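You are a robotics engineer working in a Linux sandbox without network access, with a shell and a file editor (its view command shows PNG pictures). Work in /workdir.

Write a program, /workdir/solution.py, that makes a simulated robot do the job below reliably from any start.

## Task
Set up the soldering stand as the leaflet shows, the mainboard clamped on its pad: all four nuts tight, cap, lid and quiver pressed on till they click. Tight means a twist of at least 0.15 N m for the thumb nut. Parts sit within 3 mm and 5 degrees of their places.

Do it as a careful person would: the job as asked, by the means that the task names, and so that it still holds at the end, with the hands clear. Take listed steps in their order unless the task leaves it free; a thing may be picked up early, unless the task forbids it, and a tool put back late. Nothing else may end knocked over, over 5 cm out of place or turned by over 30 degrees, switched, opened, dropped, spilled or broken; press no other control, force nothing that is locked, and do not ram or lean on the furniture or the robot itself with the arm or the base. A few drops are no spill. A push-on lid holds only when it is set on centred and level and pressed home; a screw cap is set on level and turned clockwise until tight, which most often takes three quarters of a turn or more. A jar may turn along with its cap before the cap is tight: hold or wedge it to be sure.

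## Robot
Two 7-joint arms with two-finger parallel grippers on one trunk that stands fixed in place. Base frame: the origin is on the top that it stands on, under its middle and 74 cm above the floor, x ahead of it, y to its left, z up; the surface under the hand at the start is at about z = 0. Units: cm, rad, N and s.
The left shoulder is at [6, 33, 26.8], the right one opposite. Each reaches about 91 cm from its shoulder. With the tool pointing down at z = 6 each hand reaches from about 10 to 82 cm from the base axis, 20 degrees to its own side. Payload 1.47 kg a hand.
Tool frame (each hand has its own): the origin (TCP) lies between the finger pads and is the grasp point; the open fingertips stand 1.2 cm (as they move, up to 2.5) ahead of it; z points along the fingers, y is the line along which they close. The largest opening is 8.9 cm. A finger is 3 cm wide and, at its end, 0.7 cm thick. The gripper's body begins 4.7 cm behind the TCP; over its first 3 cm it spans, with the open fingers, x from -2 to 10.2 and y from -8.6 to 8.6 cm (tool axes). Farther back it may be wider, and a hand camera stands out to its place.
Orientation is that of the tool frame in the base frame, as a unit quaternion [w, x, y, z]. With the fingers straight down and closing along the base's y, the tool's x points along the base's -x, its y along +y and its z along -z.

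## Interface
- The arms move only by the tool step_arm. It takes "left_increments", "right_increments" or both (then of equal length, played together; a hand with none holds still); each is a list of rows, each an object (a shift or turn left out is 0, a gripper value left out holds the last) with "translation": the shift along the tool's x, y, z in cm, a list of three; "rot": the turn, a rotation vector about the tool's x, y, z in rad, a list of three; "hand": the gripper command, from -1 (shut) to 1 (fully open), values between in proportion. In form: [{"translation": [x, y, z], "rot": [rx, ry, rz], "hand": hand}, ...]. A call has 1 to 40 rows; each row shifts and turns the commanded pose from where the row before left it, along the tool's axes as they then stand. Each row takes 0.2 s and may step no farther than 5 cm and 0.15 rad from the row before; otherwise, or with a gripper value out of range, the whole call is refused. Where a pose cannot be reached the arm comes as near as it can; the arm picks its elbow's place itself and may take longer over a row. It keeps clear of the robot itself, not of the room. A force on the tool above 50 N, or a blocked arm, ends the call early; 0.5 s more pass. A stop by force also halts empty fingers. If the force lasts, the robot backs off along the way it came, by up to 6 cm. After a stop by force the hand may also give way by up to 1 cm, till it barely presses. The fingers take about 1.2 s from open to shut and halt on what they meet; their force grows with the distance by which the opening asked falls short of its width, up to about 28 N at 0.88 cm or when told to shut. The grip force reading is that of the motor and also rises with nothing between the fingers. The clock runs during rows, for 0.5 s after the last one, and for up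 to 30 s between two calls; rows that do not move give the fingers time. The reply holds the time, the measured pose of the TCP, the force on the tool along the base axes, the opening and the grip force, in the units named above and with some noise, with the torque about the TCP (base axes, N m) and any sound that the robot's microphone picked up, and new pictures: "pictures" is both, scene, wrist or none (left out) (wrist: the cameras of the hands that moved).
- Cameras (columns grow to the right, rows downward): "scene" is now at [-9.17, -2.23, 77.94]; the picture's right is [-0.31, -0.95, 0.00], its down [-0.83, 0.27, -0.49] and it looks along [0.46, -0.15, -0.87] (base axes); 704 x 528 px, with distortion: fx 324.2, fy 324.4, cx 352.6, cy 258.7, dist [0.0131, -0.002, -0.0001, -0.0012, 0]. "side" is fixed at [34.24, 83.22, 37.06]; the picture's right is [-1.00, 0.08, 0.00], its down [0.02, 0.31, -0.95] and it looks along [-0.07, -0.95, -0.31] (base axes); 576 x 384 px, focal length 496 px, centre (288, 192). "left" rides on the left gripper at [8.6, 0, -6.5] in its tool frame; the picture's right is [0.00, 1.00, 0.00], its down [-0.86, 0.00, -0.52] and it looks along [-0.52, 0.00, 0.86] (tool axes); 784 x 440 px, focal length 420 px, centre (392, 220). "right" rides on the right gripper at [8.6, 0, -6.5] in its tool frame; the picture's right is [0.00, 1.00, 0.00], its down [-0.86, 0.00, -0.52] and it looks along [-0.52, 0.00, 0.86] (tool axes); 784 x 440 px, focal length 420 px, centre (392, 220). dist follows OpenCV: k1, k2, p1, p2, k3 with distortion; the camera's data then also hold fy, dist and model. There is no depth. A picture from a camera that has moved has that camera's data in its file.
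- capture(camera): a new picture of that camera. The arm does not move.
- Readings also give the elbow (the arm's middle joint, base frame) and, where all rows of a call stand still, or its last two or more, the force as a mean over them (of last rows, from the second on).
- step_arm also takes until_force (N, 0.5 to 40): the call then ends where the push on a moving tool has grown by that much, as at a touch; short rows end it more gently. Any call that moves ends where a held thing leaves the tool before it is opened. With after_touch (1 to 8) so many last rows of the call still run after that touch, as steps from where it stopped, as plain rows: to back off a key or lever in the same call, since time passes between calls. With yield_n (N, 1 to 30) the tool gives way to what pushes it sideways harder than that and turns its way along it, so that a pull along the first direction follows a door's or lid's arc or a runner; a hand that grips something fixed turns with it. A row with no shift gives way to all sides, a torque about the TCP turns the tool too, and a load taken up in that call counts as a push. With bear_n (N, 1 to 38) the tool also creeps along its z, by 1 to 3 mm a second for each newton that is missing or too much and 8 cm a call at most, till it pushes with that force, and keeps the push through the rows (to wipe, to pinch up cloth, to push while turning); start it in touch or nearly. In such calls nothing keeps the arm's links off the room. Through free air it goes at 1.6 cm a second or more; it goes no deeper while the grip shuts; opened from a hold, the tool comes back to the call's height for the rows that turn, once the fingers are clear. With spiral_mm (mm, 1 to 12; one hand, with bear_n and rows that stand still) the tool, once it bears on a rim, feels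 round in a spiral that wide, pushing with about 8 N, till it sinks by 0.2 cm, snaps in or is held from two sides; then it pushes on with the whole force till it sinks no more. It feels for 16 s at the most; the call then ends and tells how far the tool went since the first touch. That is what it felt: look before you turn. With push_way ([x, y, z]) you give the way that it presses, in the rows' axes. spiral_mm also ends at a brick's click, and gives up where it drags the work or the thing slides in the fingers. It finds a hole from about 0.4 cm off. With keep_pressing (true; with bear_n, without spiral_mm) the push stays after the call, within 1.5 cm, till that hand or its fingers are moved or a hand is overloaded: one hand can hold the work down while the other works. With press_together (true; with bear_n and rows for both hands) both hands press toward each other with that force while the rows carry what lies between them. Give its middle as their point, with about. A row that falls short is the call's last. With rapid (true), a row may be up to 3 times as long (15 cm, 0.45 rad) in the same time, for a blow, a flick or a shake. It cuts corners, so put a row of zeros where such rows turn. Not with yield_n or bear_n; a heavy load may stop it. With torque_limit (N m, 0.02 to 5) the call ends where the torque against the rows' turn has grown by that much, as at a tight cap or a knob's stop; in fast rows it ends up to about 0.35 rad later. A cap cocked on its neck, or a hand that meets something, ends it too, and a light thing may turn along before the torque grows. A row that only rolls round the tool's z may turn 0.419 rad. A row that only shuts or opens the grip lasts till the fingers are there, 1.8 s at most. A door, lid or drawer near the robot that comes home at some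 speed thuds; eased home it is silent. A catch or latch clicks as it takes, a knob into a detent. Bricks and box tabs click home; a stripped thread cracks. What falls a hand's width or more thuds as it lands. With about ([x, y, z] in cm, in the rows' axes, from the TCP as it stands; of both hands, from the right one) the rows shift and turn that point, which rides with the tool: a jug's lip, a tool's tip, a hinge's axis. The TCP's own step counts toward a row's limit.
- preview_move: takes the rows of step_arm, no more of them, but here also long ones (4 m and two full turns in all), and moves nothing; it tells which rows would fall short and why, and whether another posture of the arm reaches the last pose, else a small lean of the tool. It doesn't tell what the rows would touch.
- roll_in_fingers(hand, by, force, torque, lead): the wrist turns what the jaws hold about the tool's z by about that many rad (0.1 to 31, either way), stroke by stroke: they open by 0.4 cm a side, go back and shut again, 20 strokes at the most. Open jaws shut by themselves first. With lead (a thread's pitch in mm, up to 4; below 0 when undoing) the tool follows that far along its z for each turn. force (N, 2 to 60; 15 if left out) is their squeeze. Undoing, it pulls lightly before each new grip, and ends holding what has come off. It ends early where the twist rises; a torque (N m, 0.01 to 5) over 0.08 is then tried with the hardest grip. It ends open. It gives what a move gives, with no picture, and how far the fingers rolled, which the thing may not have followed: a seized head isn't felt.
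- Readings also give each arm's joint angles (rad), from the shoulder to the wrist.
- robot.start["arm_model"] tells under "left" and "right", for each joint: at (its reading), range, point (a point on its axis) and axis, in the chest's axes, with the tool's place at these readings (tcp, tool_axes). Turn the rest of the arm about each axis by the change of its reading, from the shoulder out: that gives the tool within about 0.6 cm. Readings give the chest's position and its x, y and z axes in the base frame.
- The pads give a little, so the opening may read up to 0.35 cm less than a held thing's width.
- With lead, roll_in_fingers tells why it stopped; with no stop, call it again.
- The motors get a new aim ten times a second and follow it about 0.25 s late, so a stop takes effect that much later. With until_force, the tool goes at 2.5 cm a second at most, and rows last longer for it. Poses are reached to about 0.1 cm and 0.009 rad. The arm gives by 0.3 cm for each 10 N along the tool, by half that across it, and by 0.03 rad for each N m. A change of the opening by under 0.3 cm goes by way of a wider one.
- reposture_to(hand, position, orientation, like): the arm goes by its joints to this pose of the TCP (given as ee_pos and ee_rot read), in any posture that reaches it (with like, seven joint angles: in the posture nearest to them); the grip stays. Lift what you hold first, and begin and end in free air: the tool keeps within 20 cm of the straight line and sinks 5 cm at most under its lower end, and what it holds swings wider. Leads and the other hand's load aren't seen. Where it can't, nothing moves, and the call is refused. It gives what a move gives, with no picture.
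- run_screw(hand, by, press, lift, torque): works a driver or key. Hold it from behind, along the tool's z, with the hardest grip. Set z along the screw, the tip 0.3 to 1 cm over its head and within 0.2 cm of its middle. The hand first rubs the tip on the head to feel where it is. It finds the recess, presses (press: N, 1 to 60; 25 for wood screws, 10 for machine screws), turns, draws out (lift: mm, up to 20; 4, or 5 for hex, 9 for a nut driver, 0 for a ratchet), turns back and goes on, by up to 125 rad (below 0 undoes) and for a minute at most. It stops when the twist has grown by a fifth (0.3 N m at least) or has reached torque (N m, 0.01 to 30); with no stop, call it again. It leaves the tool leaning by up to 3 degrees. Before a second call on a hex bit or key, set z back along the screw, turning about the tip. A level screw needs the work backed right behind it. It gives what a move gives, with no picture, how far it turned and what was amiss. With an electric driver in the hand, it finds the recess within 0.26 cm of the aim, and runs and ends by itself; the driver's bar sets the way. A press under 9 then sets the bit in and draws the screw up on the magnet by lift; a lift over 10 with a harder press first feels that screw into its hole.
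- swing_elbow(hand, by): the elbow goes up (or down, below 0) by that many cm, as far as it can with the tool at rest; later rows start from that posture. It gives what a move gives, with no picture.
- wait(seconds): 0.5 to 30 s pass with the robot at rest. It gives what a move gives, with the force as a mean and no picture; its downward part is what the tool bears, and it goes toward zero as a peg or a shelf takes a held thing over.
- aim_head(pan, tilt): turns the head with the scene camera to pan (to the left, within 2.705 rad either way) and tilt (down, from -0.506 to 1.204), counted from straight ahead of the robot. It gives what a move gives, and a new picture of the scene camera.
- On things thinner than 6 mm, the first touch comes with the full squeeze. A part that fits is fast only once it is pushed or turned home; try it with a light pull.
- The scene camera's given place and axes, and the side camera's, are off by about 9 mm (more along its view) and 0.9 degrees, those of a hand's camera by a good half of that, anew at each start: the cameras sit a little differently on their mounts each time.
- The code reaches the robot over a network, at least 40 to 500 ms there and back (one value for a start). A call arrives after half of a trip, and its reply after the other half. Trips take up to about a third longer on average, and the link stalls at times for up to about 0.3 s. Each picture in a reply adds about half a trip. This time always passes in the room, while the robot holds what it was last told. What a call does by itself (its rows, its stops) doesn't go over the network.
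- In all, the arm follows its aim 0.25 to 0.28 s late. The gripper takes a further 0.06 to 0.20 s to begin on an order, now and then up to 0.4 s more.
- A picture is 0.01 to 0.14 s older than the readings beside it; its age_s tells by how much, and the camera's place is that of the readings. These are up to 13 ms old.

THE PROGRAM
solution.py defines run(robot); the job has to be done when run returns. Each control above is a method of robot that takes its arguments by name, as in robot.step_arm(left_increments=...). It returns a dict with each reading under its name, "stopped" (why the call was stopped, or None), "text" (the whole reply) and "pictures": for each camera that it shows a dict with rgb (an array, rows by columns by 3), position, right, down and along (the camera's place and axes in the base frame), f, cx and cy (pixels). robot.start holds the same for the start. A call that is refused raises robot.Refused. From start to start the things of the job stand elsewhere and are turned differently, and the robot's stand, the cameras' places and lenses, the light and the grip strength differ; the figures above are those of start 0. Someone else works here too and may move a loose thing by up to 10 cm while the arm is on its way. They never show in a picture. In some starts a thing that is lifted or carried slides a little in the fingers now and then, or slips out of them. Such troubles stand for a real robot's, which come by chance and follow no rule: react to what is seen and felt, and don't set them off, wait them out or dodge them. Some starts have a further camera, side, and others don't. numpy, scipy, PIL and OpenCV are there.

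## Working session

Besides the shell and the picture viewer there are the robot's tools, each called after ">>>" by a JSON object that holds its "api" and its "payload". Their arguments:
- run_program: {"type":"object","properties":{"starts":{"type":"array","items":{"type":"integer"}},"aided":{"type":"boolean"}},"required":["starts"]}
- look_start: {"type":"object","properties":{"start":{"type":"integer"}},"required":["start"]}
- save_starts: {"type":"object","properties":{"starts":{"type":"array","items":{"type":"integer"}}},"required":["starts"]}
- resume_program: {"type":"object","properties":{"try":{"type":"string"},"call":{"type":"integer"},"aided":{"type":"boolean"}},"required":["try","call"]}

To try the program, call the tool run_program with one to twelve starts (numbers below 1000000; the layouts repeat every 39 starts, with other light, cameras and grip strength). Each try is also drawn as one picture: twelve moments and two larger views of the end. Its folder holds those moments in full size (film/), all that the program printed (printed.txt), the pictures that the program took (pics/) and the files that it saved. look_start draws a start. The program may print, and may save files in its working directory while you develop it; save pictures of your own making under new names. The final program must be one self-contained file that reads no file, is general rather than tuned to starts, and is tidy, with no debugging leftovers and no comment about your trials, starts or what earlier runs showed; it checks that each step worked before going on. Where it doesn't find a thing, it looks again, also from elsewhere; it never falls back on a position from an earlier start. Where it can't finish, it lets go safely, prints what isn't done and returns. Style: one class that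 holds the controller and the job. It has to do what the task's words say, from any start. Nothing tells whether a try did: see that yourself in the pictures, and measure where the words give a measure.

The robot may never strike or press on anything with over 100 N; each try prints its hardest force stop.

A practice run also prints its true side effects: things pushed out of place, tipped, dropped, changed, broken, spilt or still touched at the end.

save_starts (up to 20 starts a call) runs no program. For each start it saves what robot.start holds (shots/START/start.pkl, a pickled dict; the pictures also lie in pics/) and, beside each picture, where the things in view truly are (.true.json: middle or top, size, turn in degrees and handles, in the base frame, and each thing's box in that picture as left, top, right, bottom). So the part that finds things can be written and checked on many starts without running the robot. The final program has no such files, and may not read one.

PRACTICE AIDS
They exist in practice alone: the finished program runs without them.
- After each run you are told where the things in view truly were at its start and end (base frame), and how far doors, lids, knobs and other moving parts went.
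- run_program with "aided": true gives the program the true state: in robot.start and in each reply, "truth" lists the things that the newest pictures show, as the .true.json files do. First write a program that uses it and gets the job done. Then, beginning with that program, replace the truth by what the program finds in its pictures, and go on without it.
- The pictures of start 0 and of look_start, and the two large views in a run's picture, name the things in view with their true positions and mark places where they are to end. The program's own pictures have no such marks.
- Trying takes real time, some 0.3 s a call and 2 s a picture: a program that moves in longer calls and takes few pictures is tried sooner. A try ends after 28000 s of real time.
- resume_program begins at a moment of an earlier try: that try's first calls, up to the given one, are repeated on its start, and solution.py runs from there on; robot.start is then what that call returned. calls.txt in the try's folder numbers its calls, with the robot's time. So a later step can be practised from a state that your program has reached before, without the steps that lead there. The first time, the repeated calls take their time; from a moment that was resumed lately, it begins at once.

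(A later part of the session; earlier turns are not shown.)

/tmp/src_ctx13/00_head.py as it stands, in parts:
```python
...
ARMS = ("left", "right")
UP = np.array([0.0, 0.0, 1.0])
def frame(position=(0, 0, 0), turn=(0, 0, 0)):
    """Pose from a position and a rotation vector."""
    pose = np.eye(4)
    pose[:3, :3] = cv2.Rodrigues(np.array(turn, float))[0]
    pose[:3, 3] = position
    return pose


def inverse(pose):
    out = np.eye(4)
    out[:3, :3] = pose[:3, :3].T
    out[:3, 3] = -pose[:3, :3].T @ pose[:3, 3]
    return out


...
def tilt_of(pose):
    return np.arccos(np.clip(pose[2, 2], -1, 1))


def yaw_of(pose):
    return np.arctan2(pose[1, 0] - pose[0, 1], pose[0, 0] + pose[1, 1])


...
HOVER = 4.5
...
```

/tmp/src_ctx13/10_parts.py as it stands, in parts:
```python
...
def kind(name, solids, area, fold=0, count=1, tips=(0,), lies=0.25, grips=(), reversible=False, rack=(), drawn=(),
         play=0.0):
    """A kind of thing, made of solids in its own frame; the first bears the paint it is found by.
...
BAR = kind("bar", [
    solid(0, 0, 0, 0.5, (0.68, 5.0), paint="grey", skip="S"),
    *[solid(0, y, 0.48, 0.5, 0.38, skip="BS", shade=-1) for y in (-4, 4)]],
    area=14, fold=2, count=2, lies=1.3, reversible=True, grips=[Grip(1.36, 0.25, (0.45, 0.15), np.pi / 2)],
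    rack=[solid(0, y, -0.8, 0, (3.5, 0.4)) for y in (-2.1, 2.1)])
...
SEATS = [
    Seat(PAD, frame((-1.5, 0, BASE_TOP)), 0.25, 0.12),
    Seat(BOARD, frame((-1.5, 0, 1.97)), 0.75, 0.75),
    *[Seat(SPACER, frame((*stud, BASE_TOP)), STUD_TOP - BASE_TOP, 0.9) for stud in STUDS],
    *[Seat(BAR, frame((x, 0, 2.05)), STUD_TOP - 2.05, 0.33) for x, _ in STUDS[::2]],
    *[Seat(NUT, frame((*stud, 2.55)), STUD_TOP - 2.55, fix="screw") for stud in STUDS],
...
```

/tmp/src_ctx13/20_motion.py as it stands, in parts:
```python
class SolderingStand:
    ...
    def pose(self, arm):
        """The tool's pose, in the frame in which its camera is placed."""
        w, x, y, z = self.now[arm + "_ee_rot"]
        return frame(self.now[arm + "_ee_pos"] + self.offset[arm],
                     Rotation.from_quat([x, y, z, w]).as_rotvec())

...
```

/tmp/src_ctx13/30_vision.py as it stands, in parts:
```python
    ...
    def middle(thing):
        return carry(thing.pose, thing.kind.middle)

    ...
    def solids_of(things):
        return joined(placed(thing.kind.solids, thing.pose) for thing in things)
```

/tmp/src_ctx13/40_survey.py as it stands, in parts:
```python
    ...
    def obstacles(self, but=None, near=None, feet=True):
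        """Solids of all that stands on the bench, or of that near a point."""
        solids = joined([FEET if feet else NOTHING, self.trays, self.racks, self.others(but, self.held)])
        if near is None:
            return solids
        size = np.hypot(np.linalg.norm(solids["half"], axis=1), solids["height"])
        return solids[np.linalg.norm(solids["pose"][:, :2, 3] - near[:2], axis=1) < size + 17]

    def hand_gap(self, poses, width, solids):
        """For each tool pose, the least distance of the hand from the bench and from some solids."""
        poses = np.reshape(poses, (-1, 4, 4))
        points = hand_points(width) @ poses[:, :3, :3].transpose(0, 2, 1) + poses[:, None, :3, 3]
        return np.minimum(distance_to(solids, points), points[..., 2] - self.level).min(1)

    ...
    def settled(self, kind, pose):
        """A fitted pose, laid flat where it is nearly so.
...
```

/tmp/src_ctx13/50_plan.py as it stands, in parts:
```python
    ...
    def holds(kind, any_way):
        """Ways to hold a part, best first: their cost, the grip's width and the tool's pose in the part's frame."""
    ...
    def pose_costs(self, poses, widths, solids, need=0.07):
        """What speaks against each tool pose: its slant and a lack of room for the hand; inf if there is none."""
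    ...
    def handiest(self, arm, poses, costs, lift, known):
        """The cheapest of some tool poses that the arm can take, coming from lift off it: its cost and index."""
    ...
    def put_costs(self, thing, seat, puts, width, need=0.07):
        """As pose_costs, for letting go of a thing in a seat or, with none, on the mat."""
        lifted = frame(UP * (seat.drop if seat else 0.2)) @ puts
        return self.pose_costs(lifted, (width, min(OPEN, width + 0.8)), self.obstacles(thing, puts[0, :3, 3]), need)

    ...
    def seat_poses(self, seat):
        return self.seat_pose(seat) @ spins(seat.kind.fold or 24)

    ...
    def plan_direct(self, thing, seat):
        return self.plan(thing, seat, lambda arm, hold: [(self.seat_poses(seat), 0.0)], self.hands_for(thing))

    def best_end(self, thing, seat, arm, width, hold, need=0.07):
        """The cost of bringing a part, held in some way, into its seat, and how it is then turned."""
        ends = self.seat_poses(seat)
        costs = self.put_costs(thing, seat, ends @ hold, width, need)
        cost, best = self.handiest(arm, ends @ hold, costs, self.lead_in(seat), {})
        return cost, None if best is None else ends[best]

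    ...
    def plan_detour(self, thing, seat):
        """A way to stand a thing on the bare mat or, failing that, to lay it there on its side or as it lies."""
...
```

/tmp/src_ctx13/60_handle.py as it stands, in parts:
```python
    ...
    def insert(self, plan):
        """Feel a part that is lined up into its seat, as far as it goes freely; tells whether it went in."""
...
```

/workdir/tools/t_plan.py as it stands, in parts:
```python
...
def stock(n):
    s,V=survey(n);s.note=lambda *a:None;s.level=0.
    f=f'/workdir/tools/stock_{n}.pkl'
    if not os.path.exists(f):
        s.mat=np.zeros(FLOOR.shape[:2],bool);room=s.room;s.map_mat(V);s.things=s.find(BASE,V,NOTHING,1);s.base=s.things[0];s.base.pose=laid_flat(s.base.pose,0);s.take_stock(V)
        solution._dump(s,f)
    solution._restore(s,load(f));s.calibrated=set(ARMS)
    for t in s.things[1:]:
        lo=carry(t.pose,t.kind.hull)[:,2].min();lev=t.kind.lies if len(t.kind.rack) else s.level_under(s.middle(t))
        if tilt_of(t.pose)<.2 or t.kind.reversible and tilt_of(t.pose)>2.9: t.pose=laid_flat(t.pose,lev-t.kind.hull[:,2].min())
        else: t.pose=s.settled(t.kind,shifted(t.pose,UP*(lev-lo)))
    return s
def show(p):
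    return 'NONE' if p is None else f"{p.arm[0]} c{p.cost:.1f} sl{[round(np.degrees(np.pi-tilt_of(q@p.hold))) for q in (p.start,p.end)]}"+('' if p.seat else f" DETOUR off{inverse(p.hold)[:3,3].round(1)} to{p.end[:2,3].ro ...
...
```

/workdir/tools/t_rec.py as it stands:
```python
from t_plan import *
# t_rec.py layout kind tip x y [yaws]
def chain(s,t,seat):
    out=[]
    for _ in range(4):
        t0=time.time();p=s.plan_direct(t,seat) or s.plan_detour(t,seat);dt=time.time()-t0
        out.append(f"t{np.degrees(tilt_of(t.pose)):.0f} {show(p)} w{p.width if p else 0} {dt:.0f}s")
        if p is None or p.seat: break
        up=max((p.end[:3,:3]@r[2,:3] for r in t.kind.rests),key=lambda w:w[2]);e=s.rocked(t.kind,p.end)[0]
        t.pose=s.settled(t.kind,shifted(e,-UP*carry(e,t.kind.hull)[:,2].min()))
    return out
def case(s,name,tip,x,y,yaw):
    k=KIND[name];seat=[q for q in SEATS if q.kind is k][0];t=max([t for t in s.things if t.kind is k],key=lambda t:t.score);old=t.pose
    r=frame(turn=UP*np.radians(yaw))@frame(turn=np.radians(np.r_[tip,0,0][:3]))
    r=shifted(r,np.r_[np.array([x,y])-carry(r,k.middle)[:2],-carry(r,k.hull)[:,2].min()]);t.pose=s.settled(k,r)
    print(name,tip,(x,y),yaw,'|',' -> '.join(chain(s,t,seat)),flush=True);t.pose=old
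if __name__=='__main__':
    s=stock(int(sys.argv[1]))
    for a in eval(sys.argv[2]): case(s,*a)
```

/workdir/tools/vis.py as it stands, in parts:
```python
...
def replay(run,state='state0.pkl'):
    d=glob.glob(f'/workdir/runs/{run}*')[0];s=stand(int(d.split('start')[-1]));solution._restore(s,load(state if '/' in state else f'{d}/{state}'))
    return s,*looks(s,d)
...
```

```bash
cd /workdir/tools; cat > /tmp/a.py <<'E'
import sys; sys.path.insert(0,'/workdir/tools')
from t_rec import *
s,L,view=replay('027_start269','state7.pkl');s.note=lambda *a:None;seat=SEATS[7];s.shunned=[]
for t in s.things: print(t.kind.name,t.pose[:3,3].round(1),round(np.degrees(tilt_of(t.pose))),round(t.score,2),t.seat is not None,t.seen)
print('racks',s.racks['pose'][:,:3,3].round(2),s.racks['height']); print('trays',s.trays['pose'][:,:3,3].round(2), 'level',s.level)
t=[t for t in s.things if t.kind is BAR and t.seat is None][0]
print(t.pose.round(3))
for z in (None,1.32):
    if z: t.pose=s.settled(BAR,frame((48.71,15.52,z),UP*yaw_of(t.pose)))
    here=s.obstacles(t,s.middle(t))
    for cost,width,hold in s.holds(BAR,False)[:4]:
        picks=t.pose@BAR.same@hold
        print(round(cost,2),inverse(hold)[:3,3].round(2),s.pose_costs(picks,(width,width+.7),here).round(1),s.hand_gap(picks,width+.7,here).round(2),s.put_costs(t,seat,s.seat_poses(seat)@hold,width).round(1))
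E
python3 /tmp/a.py; grep -n "^#2[0-9][0-9] " ../runs/025_start208/log.txt | head -0; grep -n "spiral" ../runs/025_start208/log.txt | cut -c1-330 | tail -8
```

```text
base [ 33.2 -12.    0. ] 0 0.85 False True
reel [ 24.  -32.4   0.7] 1 0.87 False False
wiper [ 46.1 -19.8   0.1] 2 0.92 False False
iron [ 39.  -44.9   2.1] 90 0.61 False False
tin [ 46.6 -11.   -0. ] 1 0.8 False False
pot [ 35.4 -55.7   0.2] 1 0.88 False False
bar [48.7 15.6  1.3] 2 0.85 False False
lid [ 59.4 -27.8  -0.1] 0 0.77 False False
cap [ 45.6 -46.3   0.3] 7 0.83 False False
nut [48.2  0.1  0.2] 21 0.88 False False
nut [11.8 23.7  0. ] 3 0.87 False False
nut [24.5 32.7  0.2] 12 0.87 False False
nut [26.6 18.1  0.5] 4 0.83 False False
quiver [ 20.4 -18.    0.1] 0 0.69 False False
pad [ 33.2 -10.5   1. ] 0 0.9 True True
mainboard [ 33.2 -10.5   2. ] 0 0.76 True True
spacer [29.2 -7.7  1. ] 0 0.84 True True
spacer [37.2 -7.6  1. ] 0 0.88 True True
spacer [ 29.2 -13.3   1. ] 0 0.84 True True
spacer [ 37.2 -13.2   1. ] 0 0.81 True True
bar [33.2 -7.7  2.1] 0 0.85 True True
racks [[ 31.46 -45.55   2.13]
 [ 24.74 -46.16   2.13]
 [ 27.45  10.72   0.46]
 [ 44.16  13.45   0.53]
 [ 44.16  17.65   0.52]
 [ 48.77  13.46   0.48]
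 [ 48.75  17.66   0.52]] [1.   1.   0.78 0.8  0.8  0.8  0.8 ]
trays [[ 37.21  15.55   0.04]
 [ 30.91 -38.42   0.04]] level 0.03873879235587549
[[ 1.   -0.01 -0.03 48.74]
 [ 0.01  1.   -0.01 15.55]
 [ 0.03  0.01  1.    1.3 ]
 [ 0.    0.    0.    1.  ]]
0.0 [0.   0.   2.32] [0.9 0.9 inf inf] [  0.2    0.2  -14.65 -14.65] [inf inf]
0.15 [-0.04  0.    2.31] [1.  0.9 inf inf] [  0.14   0.15 -15.1  -15.13] [inf inf]
0.28 [ 0.7  -0.    2.32] [inf inf inf inf] [ -0.3   -0.3  -14.66 -14.65] [inf inf]
0.28 [-0.7  -0.    2.32] [inf inf inf inf] [ -0.3   -0.3  -14.65 -14.66] [inf inf]
0.0 [0.   0.   2.32] [ 1.  1. inf inf] [  0.16   0.16 -14.52 -14.52] [inf inf]
0.15 [-0.04  0.    2.31] [0.7 0.8 inf inf] [  0.11   0.18 -15.02 -15.02] [inf inf]
0.28 [ 0.7  -0.    2.32] [inf inf inf inf] [ -0.28  -0.26 -14.52 -14.52] [inf inf]
0.28 [-0.7  -0.    2.32] [inf inf inf inf] [ -0.26  -0.28 -14.52 -14.52] [inf inf]
279:#279 t663.6 step_arm l n3 insert<bring_in<attempt<fill {'bear_n': 8.0, 'spiral_mm': 3.5} -> [29.51, 2.14, 5.95] F[0.0, -0.2, 0.4] w2.03 g23.0 q[0.83, 0.07, 0.1, 2.5, -0.04, 0.62, -0.08] | row 3 (left hand): it sank and bears again, or is held from two sides | the left tool went since the first touch: [-0.02, 0.0, -0.04]
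332:#332 t955.0 step_arm l n3 insert<bring_in<attempt<fill {'bear_n': 8.0, 'spiral_mm': 3.5} -> [37.39, 2.32, 5.46] F[-0.3, 0.2, 0.1] w2.06 g23.0 q[0.77, 0.2, 0.01, 2.36, -0.03, 0.58, -0.06] | row 3 (left hand): it sank and bears again, or is held from two sides | the left tool went since the first touch: [-0.02, -0.01, -0.48]
364:#364 t1032.5 step_arm r n3 insert<bring_in<attempt<fill {'bear_n': 8.0, 'spiral_mm': 3.5} -> [36.99, 2.54, 6.03] F[-0.2, 0.0, 0.5] w2.06 g22.7 q[0.82, 0.26, 0.03, 2.27, -0.0, 0.58, 0.05] | row 3 (right hand): it sank and bears again, or is held from two sides | the right tool went since the first touch: [-0.03, -0.03, -0.04]
391:#391 t1256.8 step_arm l n3 insert<bring_in<attempt<fill {'bear_n': 8.0, 'spiral_mm': 3.5} -> [29.3, -3.38, 5.65] F[0.1, -0.1, 0.7] w2.03 g23.6 q[0.83, 0.19, 0.17, 2.36, -0.05, 0.62, 0.02] | row 3 (left hand): it sank and bears again, or is held from two sides | the left tool went since the first touch: [0.02, -0.04, -0.28]
```

```bash
cd /workdir/tools; cat > /tmp/a.py <<'E'
import sys; sys.path.insert(0,'/workdir/tools')
from t_rec import *
s,L,view=replay('027_start269','state7.pkl');s.note=lambda *a:None;seat=SEATS[7];s.shunned=[]
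t=[t for t in s.things if t.kind is BAR and t.seat is None][0]
print(len(s.holds(BAR,False)),seat.drop,seat.entry)
for cost,width,hold in s.holds(BAR,False)[:1]+[h for h in s.holds(BAR,False) if h[0]>1.2][:3]:
    puts=frame(UP*seat.drop)@s.seat_poses(seat)@hold
    print(round(cost,2),inverse(hold)[:3,3].round(2),puts[0,:3,3])
    for o in s.things:
        for w in (width,width+.8):
            g=s.hand_gap(puts,w,s.solids_of([o]))
            if g.min()<.5: print('   ',o.kind.name,w,g.round(2),o.pose[:3,3].round(2),np.degrees(yaw_of(o.pose)).round(1))
print([ (round(c,2),s.put_costs(t,seat,s.seat_poses(seat)@h,w).round(1).tolist()) for c,w,h in s.holds(BAR,False)][:40])
E
python3 /tmp/a.py; sed -n '/^Seat/,/^$/p;/^SEATS/,/^$/p' ../src/10_parts.py; sed -n 172,214p ../src/10_parts.py; grep -n "mainboard" ../runs/027_start269/printed.txt | cut -c1-160
```

```text
36 0.33 1.2000000000000002
0.0 [0.   0.   2.32] [ 33.21 -13.26   4.74]
    pad 1.36 [0.2 0.2] [ 33.2  -10.45   1.04] 90.1
    pad 2.16 [0.23 0.23] [ 33.2  -10.45   1.04] 90.1
    mainboard 1.36 [-0. -0.] [ 33.2  -10.45   2.01] -89.1
    mainboard 2.16 [0.01 0.01] [ 33.2  -10.45   2.01] -89.1
1.35 [ 0.   -0.    2.62] [ 33.21 -13.26   5.04]
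    pad 1.36 [0.5 0.5] [ 33.2  -10.45   1.04] 90.1
    mainboard 1.36 [0.3 0.3] [ 33.2  -10.45   2.01] -89.1
    mainboard 2.16 [0.31 0.31] [ 33.2  -10.45   2.01] -89.1
1.5 [-0.04  0.    2.61] [ 33.62 -13.26   5.  ]
    pad 1.36 [0.24 0.24] [ 33.2  -10.45   1.04] 90.1
    pad 2.16 [0.27 0.27] [ 33.2  -10.45   1.04] 90.1
    mainboard 1.36 [0.11 0.04] [ 33.2  -10.45   2.01] -89.1
    mainboard 2.16 [0.1  0.05] [ 33.2  -10.45   2.01] -89.1
1.63 [0.7  0.   2.62] [ 33.91 -13.26   5.04]
    pad 1.36 [0.5 0.5] [ 33.2  -10.45   1.04] 90.1
    mainboard 1.36 [0.34 0.3 ] [ 33.2  -10.45   2.01] -89.1
    mainboard 2.16 [0.34 0.31] [ 33.2  -10.45   2.01] -89.1
[(0.0, [inf, inf]), (0.15, [inf, inf]), (0.28, [inf, inf]), (0.28, [inf, inf]), (0.3, [inf, inf]), (0.43, [inf, inf]), (0.43, [inf, inf]), (0.45, [inf, inf]), (0.58, [inf, inf]), (0.58, [inf, inf]), (0.6, [inf, inf]), (0.73, [inf, inf]), (0.73, [inf, inf]), (0.75, [inf, inf]), (0.88, [inf, inf]), (0.88, [inf, inf]), (1.03, [inf, inf]), (1.03, [inf, inf]), (1.35, [0.0, 0.0]), (1.5, [0.3, inf]), (1.63, [0.0, 0.0]), (1.63, [0.0, 0.0]), (1.65, [inf, 0.3]), (1.78, [inf, inf]), (1.78, [0.3, 0.3]), (1.8, [inf, inf]), (1.93, [0.3, 0.3]), (1.93, [inf, inf]), (1.95, [inf, inf]), (2.08, [inf, inf]), (2.08, [0.5, 0.5]), (2.1, [inf, inf]), (2.23, [0.5, 0.5]), (2.23, [inf, inf]), (2.38, [inf, inf]), (2.38, [0.8, 0.8])]
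Seat = namedtuple("Seat", "kind pose entry drop fix", defaults=(0.0, None))
Seat.__doc__ = """A part's place on the base: how far above it the part begins to go in, from how far
above it may be let go, and what fastens it."""
# A nut runs down its stud by so many rad, at this pitch (mm), and is tightened to this torque (N m).
NUT_RUN, NUT_PITCH, NUT_TORQUE = 38.0, 1.0, 0.22
# Nearer than this to its shoulder an arm turns a nut in strokes of so many rad.
ROLL_SPAN, SHORT_STROKE = 22.0, 0.8
ROLL_COST = 3.0
BASE_SHIFT = 3.3
QUIVER_SEAT = frame((*QUIVER_WELL, BASE_TOP))
SEATS = [
SEATS = [
    Seat(PAD, frame((-1.5, 0, BASE_TOP)), 0.25, 0.12),
    Seat(PAD, frame((-1.5, 0, BASE_TOP)), 0.25, 0.12),
    Seat(BOARD, frame((-1.5, 0, 1.97)), 0.75, 0.75),
    Seat(BOARD, frame((-1.5, 0, 1.97)), 0.75, 0.75),
    *[Seat(SPACER, frame((*stud, BASE_TOP)), STUD_TOP - BASE_TOP, 0.9) for stud in STUDS],
    *[Seat(SPACER, frame((*stud, BASE_TOP)), STUD_TOP - BASE_TOP, 0.9) for stud in STUDS],
    *[Seat(BAR, frame((x, 0, 2.05)), STUD_TOP - 2.05, 0.33) for x, _ in STUDS[::2]],
    *[Seat(BAR, frame((x, 0, 2.05)), STUD_TOP - 2.05, 0.33) for x, _ in STUDS[::2]],
    *[Seat(NUT, frame((*stud, 2.55)), STUD_TOP - 2.55, fix="screw") for stud in STUDS],
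    *[Seat(NUT, frame((*stud, 2.55)), STUD_TOP - 2.55, fix="screw") for stud in STUDS],
    Seat(TIN, frame((*TIN_WELL, BASE_TOP)), 0.48),
    Seat(TIN, frame((*TIN_WELL, BASE_TOP)), 0.48),
    Seat(REEL, frame((*SPINDLE, BASE_TOP)), 3.7),
    Seat(REEL, frame((*SPINDLE, BASE_TOP)), 3.7),
    Seat(CAP, frame((*SPINDLE, 4.06)), 0.65, fix="click"),
    Seat(CAP, frame((*SPINDLE, 4.06)), 0.65, fix="click"),
    Seat(WIPER, frame((*WIPER_WELL, BASE_TOP)), 0.46),
    Seat(WIPER, frame((*WIPER_WELL, BASE_TOP)), 0.46),
    Seat(POT, frame((*POT_WELL, BASE_TOP)), 0.5),
    Seat(POT, frame((*POT_WELL, BASE_TOP)), 0.5),
    Seat(LID, frame((*POT_WELL, 3.21)), 0.6, fix="click"),
    Seat(LID, frame((*POT_WELL, 3.21)), 0.6, fix="click"),
    Seat(QUIVER, QUIVER_SEAT, 0.6, fix="click"),
    Seat(QUIVER, QUIVER_SEAT, 0.6, fix="click"),
    Seat(IRON, QUIVER_SEAT @ QUIVER_TUBE @ frame((0, 0.05, 0.25)), 5.35, 0.9),
    Seat(IRON, QUIVER_SEAT @ QUIVER_TUBE @ frame((0, 0.05, 0.25)), 5.35, 0.9),
]
]
# Let go, the iron leans a little farther over in its quiver.
# Let go, the iron leans a little farther over in its quiver.
IRON_REST = SEATS[-1].pose @ frame(UP * 2.6, (0.055, 0, 0)) @ frame(UP * -2.7)
IRON_REST = SEATS[-1].pose @ frame(UP * 2.6, (0.055, 0, 0)) @ frame(UP * -2.7)
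# Asked for this opening, the fingers just hold the iron, and let it swivel and slide.
# Asked for this opening, the fingers just hold the iron, and let it swivel and slide.
LIGHT_HOLD = 1.35
LIGHT_HOLD = 1.35
WIPER_WELL, QUIVER_WELL = (7.0, -4.0), (12.2, 3.0)
QUIVER_TUBE = frame((0, 0.59, 1.65), (np.radians(25), 0, 0))


Grip = namedtuple("Grip", "width height reaches spin leans offsets axis",
                  defaults=(0.0, (0, 10, -10, 20, -20, 30), (0.0, 0.7, -0.7), np.eye(4)))
Grip.__doc__ = """How a part is held: across a width, at a height on an axis, the fingertips reaching so far
past that point; the fingers' turn about the axis, leans (degrees) and sideways offsets to choose from."""


def kind(name, solids, area, fold=0, count=1, tips=(0,), lies=0.25, grips=(), reversible=False, rack=(), drawn=(),
         play=0.0):
    """A kind of thing, made of solids in its own frame; the first bears the paint it is found by.

    area is that of this paint from above, fold how often the thing looks the same in a
    turn about its z (0 if round), tips are the ways it may have tipped over (degrees
    about x, or about x and y), lies is the height of the tray or rack it lies on, and
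    play how far it may lean over in its seat.
    """
    solids = joined(solids)
    hull = rims(solids, 0.4, every=True)[:, 0]
    middle = carry(solids["pose"][0], UP * solids["height"][0] / 2)
    size = np.linalg.norm(hull - middle, axis=1).max()
    spacing = np.clip(size / 12, 0.12, 0.55)
    rests = []
    for tip in tips:
        tipped = frame(turn=np.radians(np.r_[tip, 0, 0][:3]))
        step = 10 if fold or size > 5 else 360 if abs(tipped[2, 2]) > 0.99 else 24
        for yaw in np.radians(np.arange(0, 360 / max(fold, 1), step)):
            rest = frame(turn=yaw * UP) @ tipped
            rests.append(shifted(rest, -UP * carry(rest, hull)[:, 2].min()))
    bulky = [one for k, one in enumerate(solids) if k == 0 or (one["height"] > 0.3 and one["half"].min() > 0.5)]
    cores = np.array([carry(one["pose"], spins(8)[:, :3, 0] * [*np.maximum(0.6 * one["half"], (one["half"] + one["hole"]) / 2), 0]
                            + UP * one["height"] / 2) for one in bulky])
    same = spins(fold or 24)
    if reversible:
        same = np.concatenate([same, same @ frame(UP * hull[:, 2].max(), (np.pi, 0, 0))])
    return SimpleNamespace(name=name, solids=solids, area=area, fold=fold, count=count, lies=lies, grips=grips, play=play,
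                           reversible=reversible, rack=joined(rack), hull=hull, cores=cores, middle=middle, size=size,
                           spacing=spacing, rests=rests, same=same, rims=np.concatenate([rims(solids, spacing), *drawn]),
                           paints=[paint for paint in dict.fromkeys(solids["paint"]) if paint])


32:105.9 #51     mainboard [27.5 10.7  1.5] 1 0.76
33:105.9 #51     mainboard [ 58.7 -27.7   1.5] 6 0.48
34:105.9 #51     mainboard [ 20.2 -17.3   1.3] 1 0.37
35:105.9 #51     mainboard [44.6 17.7  1.6] 1 0.37
36:105.9 #51     mainboard [45.  14.1  1.5] 0 0.36
37:105.9 #51     mainboard [44.9 14.1  1.3] 2 0.35
38:105.9 #51     mainboard [49.5 17.4  1.7] 2 0.31
39:105.9 #51     mainboard [49.3 13.9  1.5] 1 0.3
40:105.9 #51     mainboard [10.8 36.2  1.5] 1 0.3
41:105.9 #51     mainboard [ 44.8 -48.    1.4] 2 0.28
42:105.9 #51     mainboard [ 12.6 -34.7   1.5] 0 0.26
112:183.2 #73 ===== 1 mainboard
113:196.9 #79 locate mainboard [27.45 10.73  1.52] 1 0.76
114:196.9 #79 plan mainboard right direct 0.17 [-0.   0.   1.7] lean 0 slants [0, 0] to [ 33.2 -10.5   2. ] 0 
116:208.9 #84 follow mainboard [ 0.09 -0.02  0.  ] 0.0 0.73
117:216.9 #87 hold mainboard [0.04 0.09 1.84] change [ 0.07  0.09 -0.  ] [-0.001 -0.005 -0.01 ] 0.7
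118:223.5 #91 hold mainboard [0.04 0.11 1.84] change [0.   0.02 0.  ] [ 0.001  0.001 -0.004] 0.64
121:230.8 #95 follow mainboard [-0.05 -0.16  0.  ] 0.015 0.7
```

```bash
cd /workdir/tools; cat > /tmp/a.py <<'E'
import sys; sys.path.insert(0,'/workdir/tools')
from t_rec import *
s,L,view=replay('027_start269','state7.pkl');s.note=lambda *a:None;seat=SEATS[7];s.shunned=[]
t=[t for t in s.things if t.kind is BAR and t.seat is None][0]
print(show(s.plan_direct(t,seat)))
t.pose=s.settled(BAR,frame((48.71,15.52,1.32),UP*yaw_of(t.pose)));print(t.pose[:3,3])
print(show(s.plan_direct(t,seat)),show(s.plan_detour(t,seat)))
here=s.obstacles(t,s.middle(t))
for cost,width,hold in [h for h in s.holds(BAR,False) if h[0]>1.2][:4]:
    picks=t.pose@BAR.same@hold
    pc=s.pose_costs(picks,(width,width+.7),here)
    print(round(cost,2),inverse(hold)[:3,3].round(2),pc.round(1),s.hand_gap(picks,width+.7,here).round(2),[s.handiest(a,picks,pc,UP*HOVER,{}) for a in ARMS],[s.best_end(t,seat,a,width,hold)[0] for a in ARMS])
E
python3 /tmp/a.py; grep -n "^#22[5-9] \|^#23[0-3] " ../runs/027_start269/log.txt | cut -c1-200
```

```text
NONE
[48.71 15.52  1.34]
NONE NONE
1.35 [ 0.   -0.    2.62] [0.3 0.3 inf inf] [  0.16   0.16 -14.82 -14.82] [(inf, None), (inf, None)] [np.float64(0.14347323020126643), np.float64(0.031303586106087695)]
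1.5 [-0.04  0.    2.61] [0.7 1.  inf inf] [  0.28   0.21 -15.32 -15.32] [(inf, None), (inf, None)] [np.float64(0.6157450033204244), np.float64(0.5855153894185996)]
1.63 [0.7  0.   2.62] [inf inf inf inf] [  0.02   0.   -14.82 -14.82] [(inf, None), (inf, None)] [np.float64(0.13091165465963417), np.float64(0.03240544048488384)]
1.63 [-0.7   0.    2.62] [inf inf inf inf] [  0.     0.02 -14.82 -14.82] [(inf, None), (inf, None)] [np.float64(0.15633534534454888), np.float64(0.030256100062026905)]
225:#225 t524.0 step_arm l n1 look<views_from<views_on<sit {} -> [31.97, -7.97, 14.38] F[0.0, -0.3, 0.8] w8.87 g0.1 q[0.96, 0.15, 0.04, 2.11, -0.01, 0.87, -1.86] | None | 
226:#226 t529.4 reposture_to l n0 swing<assume<approach<travel {} -> [48.68, 16.79, 14.0] F[0.3, 0.2, -1.1] w8.87 g0.1 q[0.5, 0.07, -0.14, 2.22, 0.02, 0.84, 1.87] | None | q[0.5, 0.07, -0.14, 2.22, 0.
227:#227 t530.4 step_arm l n1 approach<travel<views_from<v {} -> [48.76, 16.72, 13.6] F[0.0, 0.4, 0.3] w8.87 g0.1 q[0.5, 0.08, -0.14, 2.23, 0.02, 0.83, 1.86] | None | 
228:#228 t535.7 reposture_to l n0 swing<assume<approach<travel {} -> [47.92, 14.75, 13.98] F[-0.3, -0.3, -0.3] w8.87 g0.1 q[0.34, 0.08, 0.07, 2.22, -0.01, 0.84, -1.86] | None | 
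229:#229 t536.7 step_arm l n1 approach<travel<views_from<v {} -> [48.02, 14.68, 13.64] F[-0.2, 0.0, -0.3] w8.87 g0.0 q[0.34, 0.08, 0.07, 2.22, -0.01, 0.84, -1.85] | None | 
230:#230 t544.9 reposture_to l n0 swing<assume<approach<travel {} -> [48.64, 16.74, 14.01] F[-0.1, 0.0, 1.1] w8.87 g0.0 q[0.43, 0.07, -0.07, 2.22, 0.01, 0.84, 1.87] | None | 
231:#231 t545.9 step_arm l n1 approach<travel<views_from<v {} -> [48.78, 16.68, 13.66] F[0.3, -0.6, -0.4] w8.87 g0.0 q[0.43, 0.09, -0.07, 2.22, 0.01, 0.84, 1.87] | None | 
232:#232 t551.3 reposture_to l n0 swing<assume<approach<travel {} -> [47.84, 14.7, 13.97] F[-0.4, -0.3, -0.3] w8.87 g0.0 q[0.28, 0.08, 0.13, 2.22, -0.01, 0.84, -1.85] | None | q[0.28, 0.08, 0.13, 2.22
233:#233 t552.3 step_arm l n1 approach<travel<views_from<v {} -> [48.04, 14.6, 13.67] F[-0.3, 0.0, 0.2] w8.87 g0.0 q[0.28, 0.09, 0.13, 2.22, -0.01, 0.83, -1.85] | None | 
```

```bash
cd /workdir; cat src/20_motion.py
```

```text
class SolderingStand:
    """The controller of both arms and the job they do."""

    def __init__(self, robot):
        self.robot = robot
        self.now = robot.start
        self.chains = {arm: self.read_chain(arm) for arm in ARMS}
        for arm in ARMS:
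            self.chains[arm].parked = self.balls(arm, np.r_[REST, 0])
        self.room = self.mat = self.base = None
        self.trays = self.racks = NOTHING
        self.offset = {arm: np.zeros(3) for arm in ARMS}
        self.mount = {arm: np.eye(4) for arm in ARMS}
        self.standoffs = {arm: [] for arm in ARMS}
        self.calibrated = set()
        self.tint = {}
        self.things = []
        self.load = {arm: np.zeros((0, 3)) for arm in ARMS}
        self.held = self.grasp = None
        self.base_checked = self.drawn = False
        self.fallen = set()
        self.aim = {}
        self.trail = {arm: [] for arm in ARMS}
        self.level, self.skyline = 0.0, 8.5
        self.shunned = []
        self.popped = None

    # ------------------------------------------------------------ kinematics

    def read_chain(self, arm):
        """Joint axes, tool pose and covering balls of the upright arm."""
        model = self.robot.start["arm_model"][arm]
        moved = frame(self.robot.start["chest position"])
        points, axes = [], []
        for point, axis, angle in zip(model["point"], model["axis"], model["at"]):
            axis = unit(np.array(axis, float))
            points.append(carry(moved, point))
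            axes.append(moved[:3, :3] @ axis)
            moved = moved @ frame(point, -angle * axis) @ frame(-np.array(point))
        tool = frame(model["tcp"], Rotation.from_matrix(np.transpose(model["tool_axes"])).as_rotvec())
        tool = moved @ tool
        balls = {link: np.array(rows, float) + [*points[0], 0] for link, rows in LINK_BALLS.items()}
        balls[7] = np.c_[carry(tool, HAND_BALLS[:, :3]), HAND_BALLS[:, 3]]
        limits = np.array(model["range"]) + [0.05, -0.05]
        # The wrist is never to bend back, toward the bench, nor to fold up on the forearm.
        limits[5] = 0.1, 2.75
        return SimpleNamespace(points=np.array(points), axes=np.array(axes), tool=tool, balls=balls, limits=limits)

    def links(self, arm, joints):
        """How each link has moved from the upright arm."""
        chain = self.chains[arm]
        moved = [np.eye(4)]
        for point, axis, angle in zip(chain.points, chain.axes, joints):
            step = frame(turn=angle * axis)
            step[:3, 3] = point - step[:3, :3] @ point
            moved.append(moved[-1] @ step)
        return np.array(moved)

    def tool_at(self, arm, joints):
        return self.links(arm, joints)[7] @ self.chains[arm].tool

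    def span(self, arm, poses):
        """How far out from an arm's shoulder the tool is."""
        return np.linalg.norm(poses[..., :2, 3] - self.chains[arm].points[0, :2], axis=-1)

    def balls(self, arm, joints):
        moved = self.links(arm, joints)
        return np.vstack([np.c_[carry(moved[link], rows[:, :3]), rows[:, 3]]
                          for link, rows in self.chains[arm].balls.items()])

    def seed(self, arm, pose, swivel, back):
        """Rough elbow-up joints for a pose."""
        chain = self.chains[arm]
        wrist = carry(pose, (0, 0, -24.7)) - chain.points[0]
        stretch = np.clip(np.hypot(*wrist[:2]) / 60, 0.2, 1.1)
        joints = np.array([np.arctan2(wrist[1], wrist[0]) * chain.axes[0, 2] - swivel, 1.7 * stretch - 1.1,
                           swivel, 3.3 - 1.9 * stretch, 0, 0.9, 0])
        if back:
            joints[[1, 3, 4, 5]] = back, 3.0, swivel, 1.2
        joints[6] = (yaw_of(inverse(self.tool_at(arm, joints)) @ pose)
                     * np.sign(chain.axes[6] @ chain.tool[:3, 2]))
        return joints

    def solve(self, arm, pose, seed, held=None):
        """Joints near the seed that give a tool pose, or None; one of them may be held as it is."""
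        chain = self.chains[arm]
        joints = np.array(seed, float)
        free = np.arange(7) != held
        for _ in range(20):
            moved = self.links(arm, joints)
            tool = moved[7] @ chain.tool
            error = np.r_[pose[:3, 3] - tool[:3, 3], 30 * turn_of(pose @ inverse(tool))]
            if np.abs(error).max() < 0.01:
                joints[::2] = wrap(joints[::2])
                return joints if ((joints > chain.limits[:, 0]) & (joints < chain.limits[:, 1])).all() else None
            axes = np.einsum("nij,nj->ni", moved[:7, :3, :3], chain.axes)
            points = np.einsum("nij,nj->ni", moved[:7, :3, :3], chain.points) + moved[:7, :3, 3]
            rates = np.c_[np.cross(axes, tool[:3, 3] - points), 30 * axes][free].T
            step = np.linalg.solve(rates.T @ rates + 0.5 * np.eye(free.sum()), rates.T @ error)
            joints[free] += step / max(1.0, np.abs(step).max() / 0.5)
        return None

    # -------------------------------------------------------------- clearance

    def room_gap(self, points):
        """Distance of points from the walls and the easels."""
        x, y, z = np.moveaxis(points, -1, 0)
        gap = np.minimum(self.room.back - x, y - self.room.right)
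        for front, low, high in self.room.easels:
            ahead = (front + EASEL_SLOPE * z - x) / np.hypot(1, EASEL_SLOPE)
            outside = np.stack([ahead, np.maximum(low - y, y - high), z - EASEL_HEIGHT])
            gap = np.minimum(gap, np.linalg.norm(np.maximum(outside, 0), axis=0)
                             + np.minimum(outside.max(0), 0))
        return gap

    @staticmethod
    def column_gap(points, margins=0.0):
        off, along = points[..., None, :] - COLUMNS[:, :3], COLUMNS[:, 3:6] - COLUMNS[:, :3]
        share = np.clip((off * along).sum(-1) / (along ** 2).sum(1), 0, 1)
        return (np.linalg.norm(off - share[..., None] * along, axis=-1) - COLUMNS[:, 6] - margins).min(-1)

    def clearance(self, arm, joints, parked=False):
        """Least distance of the arm from the room, the things and the other arm, as it is or parked."""
        balls = self.balls(arm, joints)
        points, radii = balls[:, :3], balls[:, 3]
        other = self.other(arm)
        theirs = self.chains[other].parked if parked else self.balls(other, self.joints(other))
        gaps = [np.linalg.norm(points[:, None] - theirs[:, :3], axis=2) - theirs[:, 3] - radii[:, None] - ARM_MARGIN,
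                self.column_gap(points[2:], SELF_MARGINS[arm]) - radii[2:],
                self.column_gap(points[-len(HAND_BALLS):], SHOULDER_MARGINS) - HAND_BALLS[:, 3],
                points[:, 2] - radii + np.where(radii < 5, 1.0, -0.5)]
        if self.room:
            gaps.append(self.room_gap(points) - np.where(radii > 5, 1.3, 1.0) * radii)
        low = (radii > 4.4) & (points[:, 2] - radii < self.skyline + 2)
        if low.any():
            gaps.append(distance_to(self.obstacles(), points[low]) - radii[low])
        return min(gap.min() for gap in gaps)

    @staticmethod
    def cramped(joints):
        """Whether the arm, leaning back or folded up with its elbow turned inward, would meet the robot's body."""
        _, back, swivel, fold = joints[:4]
        return (back < -0.95 and swivel > 0.2) or (swivel > -0.3 and fold > 3.06 - 0.1 * max(swivel, 0.0))

    def posture(self, arm, poses):
        """Joints for each of some poses near each other, in the clearest posture; and its clearance."""
        best, gap = None, 0.0
        spans = [np.linalg.norm(carry(pose, (0, 0, -24.7)) - self.chains[arm].points[0]) for pose in poses]
        for swivel, back in SWIVELS * int(max(spans) < 75) + FOLDS * int(min(spans) < 24):
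            way = [self.solve(arm, poses[-1], self.seed(arm, poses[-1], swivel, back), 1 if back else 2)]
            while way[0] is not None and len(way) < len(poses):
                way.insert(0, self.solve(arm, poses[-1 - len(way)], way[0]))
            if way[0] is not None and np.abs(np.diff(way, axis=0)).max(initial=0) < 2.2 and not any(map(self.cramped, way)):
                least = min(self.clearance(arm, joints, parked=True) for joints in way)
                least = min(least, 1.0) if back else least
                if least > gap + (0 if best is None else 0.7):
                    best, gap = way, least
                if gap > 1.5:
                    break
        return best, gap

    def underside(self, arm, pose):
        """The height of the lowest point of the fingers and their load."""
        return pose[2, 3] + (self.load[arm] @ pose[2, :3]).min(initial=-2.8)

    def headroom(self, arm, pose):
        """How far the tool and its load are above the height at which they pass over everything."""
        return self.underside(arm, pose) - self.skyline - 2.7

    def way_is_free(self, arm, start, end, floor, need):
        """Whether the joints may go straight from start to end, with no less headroom than floor."""
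        shares = np.linspace(0, 1, 4 + int(10 * np.abs(end - start).max()))[1:]
        for share in np.r_[shares[::3], shares[1::3], shares[2::3]]:
            joints = start + share * (end - start)
            tool = self.tool_at(arm, joints)
            lowest = min(self.headroom(arm, tool), self.balls(arm, joints)[:, 2].min() - self.skyline - 5.5)
            if lowest < floor or self.clearance(arm, joints) < need:
                return False
            load = carry(tool, self.load[arm])
            if len(load) and min(self.room_gap(load).min(), self.column_gap(load).min()) < need:
                return False
        return True

    def route(self, arm, start, end):
        """Postures to pass on a free way from start to end, or None."""
        floor = min(-2.0, *(self.headroom(arm, self.tool_at(arm, q)) - 1.0 for q in (start, end)))
        need = min(1.0, *(self.clearance(arm, q) - 0.3 for q in (start, end)))
        if self.way_is_free(arm, start, end, floor, need):
            return [end]
        dice = np.random.default_rng(0)
        trees = [[[start]], [[end]]]
        for attempt in range(600):
            grown, facing = trees[attempt % 2], trees[1 - attempt % 2]
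            detour = dice.normal(size=7) * (0.15 + attempt / 600) * [1, 1, 0.3, 1, 0, 0.3, 1]
            detour[5] -= detour[1] + detour[3]
            aim = np.clip(start + dice.random() * (end - start) + detour, *self.chains[arm].limits.T)
            branch = min(grown, key=lambda way: np.abs(way[-1] - aim).sum())
            if not self.way_is_free(arm, branch[-1], aim, floor, need):
                continue
            grown.append(branch + [aim])
            for twig in (facing[0], min(facing, key=lambda way: np.abs(way[-1] - aim).sum())):
                if self.way_is_free(arm, aim, twig[-1], floor, need):
                    way = grown[-1] + twig[::-1]
                    return self.shortened(arm, way[::-1] if attempt % 2 else way, floor, need)
        return None

    def shortened(self, arm, way, floor, need):
        kept, at = [], 0
        while at < len(way) - 1:
            at = next(k for k in range(len(way) - 1, at, -1)
                      if k == at + 1 or self.way_is_free(arm, way[at], way[k], floor, need))
            kept.append(way[at])
        return kept

    def level_legs(self, arm, start, end, splits=4):
        """Postures to pass from start to end, so that the load neither sags nor rises on the way."""
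        middle = (start + end) / 2
        sag = np.dot([self.underside(arm, self.tool_at(arm, q)) for q in (start, middle, end)], [0.5, -1, 0.5])
        if -1.5 < sag < 0.7 or np.abs(end - start).max() < 0.2 or not splits:
            return [end]
        levelled = self.solve(arm, shifted(self.tool_at(arm, middle), UP * sag), middle)
        if levelled is None or np.abs(levelled - middle).max() > 1.0:
            return [end]
        return self.level_legs(arm, start, levelled, splits - 1) + self.level_legs(arm, levelled, end, splits - 1)

    def passes_over(self, arm, start, end, solids):
        """Whether the hand and its load clear some solids, and any flat thing, on a straight way by the joints."""
        tools = np.array([self.tool_at(arm, q) for q in np.linspace(start, end, 3 + int(50 * np.abs(end - start).max()))])
        points = np.vstack([hand_points(self.width(arm)), self.load[arm]])
        points = points @ tools[:, :3, :3].transpose(0, 2, 1) + tools[:, None, :3, 3]
        points = points[points[..., 2] < self.skyline + 2]
        return points[:, 2].min(initial=9) > 3.4 and distance_to(solids, points).min(initial=9) > 1.3

    def low_route(self, arm, poses):
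        """The lowest free way for a load to above the first of some poses: the poses at its ends, and its legs."""
        quivers = [thing for thing in self.things if thing.kind is QUIVER]
        solids = joined([self.obstacles()] + [solid(*thing.pose[:2, 3], 0, 7.3, 5.0) for thing in quivers
                                              if thing is not self.held and not thing.seat])
        for height in CARRY_HEIGHTS if quivers else ():
            first, last = (shifted(pose, UP * max(0.0, height - self.underside(arm, pose)))
                           for pose in (self.pose(arm), poses[0]))
            start, (postures, _) = self.solve(arm, first, self.joints(arm)), self.posture(arm, [last, *poses])
            if start is None or postures is None:
                continue
            way = [start, *self.level_legs(arm, start, postures[0])]
            need = min(1.0, *(self.clearance(arm, q) - 0.3 for q in (start, way[-1])))
            if all(self.way_is_free(arm, *leg, -np.inf, need) and self.passes_over(arm, *leg, solids)
                   for leg in zip(way, way[1:])):
                return first, last, way[1:]
        return None

    # ----------------------------------------------------------------- moving

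    @staticmethod
    def other(arm):
        return ARMS[1 - ARMS.index(arm)]

    def joints(self, arm):
        return np.array(self.now[arm + "_joint angles"], float)

    def width(self, arm):
        return self.now[arm + "_width"]

    def pose(self, arm):
        """The tool's pose, in the frame in which its camera is placed."""
        w, x, y, z = self.now[arm + "_ee_rot"]
        return frame(self.now[arm + "_ee_pos"] + self.offset[arm],
                     Rotation.from_quat([x, y, z, w]).as_rotvec())

    def order(self, control, **arguments):
        """Call one of the robot's controls; a refusal counts as a stop."""
        try:
            self.now = getattr(self.robot, control)(**arguments)
        except self.robot.Refused as refusal:
            self.now = dict(self.now, stopped=f"refused: {refusal}", pictures={}, heard=None)
        if "until_force" in arguments and "leant" in self.now.get("text", ""):
            self.now = dict(self.now, stopped=self.now["stopped"] or "the arm leant on something")
        for sound in re.findall("pop|snap|click", self.now.get("heard") or ""):
            self.note_sound(sound)
        if self.now["stopped"] or "bear_n" in arguments or "torque" in arguments:
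            self.aim = {}
        if self.held and ("left the tool" in (self.now["stopped"] or "")
                          or self.width(self.grasp.arm) < self.grasp.width - 0.6):
            self.note_fall()
        return self.now

    def note_sound(self, sound):
        """A pop tells that a clicked part has come loose, and a click that it has gone home."""
        clicked = [thing for thing in self.things if thing.seat and thing.seat.fix == "click"]
        if self.held and self.grasp.seat and self.grasp.seat.fix == "click":
            self.held.fast = sound != "pop"
        elif sound == "pop" and clicked:
            thing = min(clicked, key=lambda thing: min(
                np.linalg.norm(self.pose(arm)[:2, 3] - thing.pose[:2, 3]) + self.pose(arm)[2, 3] for arm in ARMS))
            self.popped = thing, thing.seat
            thing.seat, thing.fast = None, False
        elif sound != "pop" and self.popped:
            (thing, seat), self.popped = self.popped, None
            thing.seat, thing.fast = seat, True

    def note_fall(self):
        """Take it that the held part now lies below the hand."""
        thing, arm = self.held, self.grasp.arm
        pose = self.pose(arm) @ inverse(self.grasp.hold)
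        hull = carry(pose, thing.kind.hull)
        thing.pose = shifted(pose, UP * (self.ground(hull.mean(0), self.obstacles()) - hull[:, 2].min()))
        thing.seen, thing.score, thing.misses = False, LIKELY, max(0, thing.misses - 1)
        self.fallen.add(thing.kind.name)
        self.note("FELL", thing.kind.name, thing.pose[:3, 3].round(1), "from", round(hull[:, 2].min(), 1))
        self.unload(arm)

    def rows(self, start, end, stride=3.0):
        """Rows that lead the tool straight from one pose to another."""
        change = inverse(start) @ end
        turn = turn_of(change)
        count = int(max(np.linalg.norm(change[:3, 3]) / stride, np.linalg.norm(turn) / 0.12)) + 1
        return [{"translation": (change[:3, 3] @ frame(turn=turn * i / count)[:3, :3] / count).tolist(),
                 "rot": (turn / count).tolist()} for i in range(count)]

    def play(self, arm, rows, **options):
        for first in range(0, len(rows), 40):
            self.order("step_arm", **{arm + "_increments": rows[first:first + 40]}, **options)
            if self.now["stopped"]:
                break
        return self.now

    def move(self, arm, pose, stride=3.0, **options):
        """A short straight move, counted from the pose that the arm was last told where that is known."""
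        start = self.aim.get(arm, self.pose(arm))
        self.aim[arm] = pose
        self.play(arm, self.rows(start, pose, stride), **options)
        if np.linalg.norm((self.pose(arm) - pose)[:3, 3]) > 0.6:
            self.aim = {}
        return self.now

    def overhead(self, arm, pose, more=0.0):
        """Where the tool passes over everything: straight above a pose, or slanting off the columns near it."""
        ways = max(0.0, more - self.headroom(arm, pose)) * (UP + SLANTS)
        balls = carry(pose, HAND_BALLS[:, :3]) + ways[:, None]
        gaps = (self.column_gap(balls) - HAND_BALLS[:, 3]).min(1)
        way = ways[np.argmax(np.minimum(gaps, 8.0) - 0.2 * np.linalg.norm(ways[:, :2], axis=1))]
        if way[:2].any() and self.hand_gap([shifted(pose, share * way) for share in (0.2, 0.4, 0.6)], OPEN * 0.7,
                                           self.obstacles(near=pose[:3, 3], feet=False)).min() < 1.5:
            way = ways[0]
        return shifted(pose, way)

    def rise(self, arm, more=0.0):
        if self.headroom(arm, self.pose(arm)) < more - 1.0:
            self.move(arm, self.overhead(arm, self.pose(arm), more))

    def swing(self, arm, joints):
        """Go straight by the joints to a posture, in legs that are nearly straight for the tool."""
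        start = self.joints(arm)
        ends = [self.tool_at(arm, q)[:3, 3] for q in (start, (start + joints) / 2, joints)]
        if np.linalg.norm(ends[1] - (ends[0] + ends[2]) / 2) > 12 or ends[1][2] < min(ends[0][2], ends[2][2]) - 3:
            return self.swing(arm, (start + joints) / 2) and self.swing(arm, joints)
        pose = self.tool_at(arm, joints)
        x, y, z, w = Rotation.from_matrix(pose[:3, :3]).as_quat().tolist()
        self.order("reposture_to", hand=arm, position=pose[:3, 3].tolist(),
                   orientation=[w, x, y, z], like=joints.tolist())
        if self.now["stopped"]:
            return False
        self.aim[arm] = shifted(pose, self.offset[arm])
        self.trail[arm] = [] if self.parked(arm) else self.trail[arm] + [start, self.joints(arm)]
        return np.abs(self.joints(arm) - joints).max() < 0.5

    def assume(self, arm, joints):
        """Go by a free way to a posture, anew from wherever a leg ends otherwise than planned."""
        for _ in range(2):
            way = self.route(arm, self.joints(arm), joints)
            if way and all(self.swing(arm, leg) for leg in way):
                return True
            if way is None or self.now["stopped"]:
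                break
        return False

    def travel(self, arm, *poses, pictures="none"):
        """Bring the tool to the first pose, in a posture that suits all; tells whether it got there."""
        self.park(self.other(arm))
        held = self.held
        if self.approach(arm, poses, pictures):
            return True
        self.shunned += [(arm, poses[-1])] * (self.held is held)
        return False

    def approach(self, arm, poses, pictures):
        held = self.held
        low = held and self.low_route(arm, poses)
        if low:
            first, high, legs = low
            if first[2, 3] > self.pose(arm)[2, 3] + 0.3:
                self.move(arm, first)
            there = self.held and all(self.swing(arm, leg) for leg in legs)
        if not low or (self.held and not there):
            high = self.overhead(arm, poses[0])
            postures, _ = self.posture(arm, [high, *poses])
            if postures is None:
                return False
            self.rise(arm)
            there = self.held is held and self.assume(arm, postures[0])
        if there and high[2, 3] > poses[0][2, 3] + 0.05:
            self.move(arm, poses[0], pictures=pictures)
        return bool(there) and not self.now["stopped"] and np.linalg.norm((self.pose(arm) - poses[0])[:3, 3]) < 1.0

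    def parked(self, arm):
        return np.abs(self.joints(arm)[:6] - REST).max() < 0.15

    def park(self, arm):
        """Raise the arm over its own base, where it is in nobody's way."""
        if self.parked(arm):
            return True
        rest = np.r_[REST, np.clip(self.joints(arm)[6], -2.9, 2.9)]
        self.rise(arm)
        if self.assume(arm, rest):
            return True
        # Where no new way is open, the arm backs out along the one it came by.
        for joints in self.trail[arm][:-9:-1]:
            if np.abs(joints - self.joints(arm)).max() > 0.1 and self.swing(arm, joints) and self.assume(arm, rest):
                return True
        self.rise(arm, 20.0)
        return self.assume(arm, rest)

    def grip(self, arm, width, **options):
        """Bring the fingers to an opening, or shut them on what is between them."""
        return self.play(arm, [{"hand": float(np.clip(2 * width / OPEN - 1, -1, 1))}], **options)

    # ---------------------------------------------------------------- the room

    def measure_room(self):
        """Find the two walls and the easels from where the green mat ends."""
        self.mat = np.zeros(FLOOR.shape[:2], bool)
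        for pan in (0.45, -0.45):
            self.mat |= self.mat_in(self.order("aim_head", pan=pan, tilt=1.0)["pictures"]["scene"])
        self.room = self.room_from(self.mat)

    @staticmethod
    def mat_in(picture):
        """Which points of the floor grid the head camera shows as mat."""
        axes = np.array([picture["right"], picture["down"], picture["along"]])
        local = (FLOOR.reshape(-1, 3) - picture["position"]) @ axes.T
        lens = np.array([[picture["f"], 0, picture["cx"]],
                         [0, picture.get("fy", picture["f"]), picture["cy"]], [0, 0, 1.0]])
        local[:, 2] = np.maximum(local[:, 2], 0.3 * np.linalg.norm(local, axis=1))
        pixels = cv2.projectPoints(local, np.zeros(3), np.zeros(3), lens,
                                   np.array(picture.get("dist", np.zeros(5)), float))[0]
        pixels = pixels.reshape(*FLOOR.shape[:2], 2).astype(np.float32)
        image = cv2.remap(cv2.GaussianBlur(picture["rgb"].astype(np.float32), (0, 0), 0.9),
                          pixels[..., 0], pixels[..., 1], cv2.INTER_LINEAR)
        logs = np.log(image + 2)
        tint = logs[..., [0, 2]] - logs[..., 1:2]
        near = (FLOOR[..., 0] < 50) & (np.abs(FLOOR[..., 1]) < 50) & (image[..., 1] > 10)
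        green = near & (tint.sum(-1) < np.percentile(tint[near].sum(-1), 40))
        mat = np.linalg.norm(tint - np.median(tint[green], axis=0), axis=-1) < 0.11
        mat &= np.abs(logs[..., 1] - np.median(logs[green, 1])) < 0.55
        return ndimage.binary_opening(mat, np.ones((4, 4)))

    @staticmethod
    def room_from(mat):
        xs, ys = FLOOR[:, 0, 0], FLOOR[0, :, 1]
        labels, _ = ndimage.label(mat)
        sizes = np.bincount(labels.ravel())
        mat = mat & (sizes[labels] > 400)
        back = xs[np.flatnonzero(mat.sum(1) > 20).max()]
        right = ys[np.flatnonzero(mat.sum(0) > 30).min()]
        row = np.searchsorted(xs, back - 14)
        covered, _ = ndimage.label(~mat[row - 2:row + 20].any(0) & (ys > right))
        easels = []
        for (span,) in ndimage.find_objects(covered):
            if span.stop - span.start < 40:
                continue
            fronts = [xs[np.flatnonzero(column).max()] for column in mat[:row, span].T if column.any()]
            if not fronts:
                continue
            front = max(np.percentile(fronts, 60), back - 27)
            edge = np.searchsorted(xs, front + 2.0)
            sides = np.flatnonzero(~mat[edge:edge + 3, span].any(0)) + span.start
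            easels.append((front, ys[sides.min()], ys[sides.max()]))
        return SimpleNamespace(back=back, right=right, easels=easels)
```

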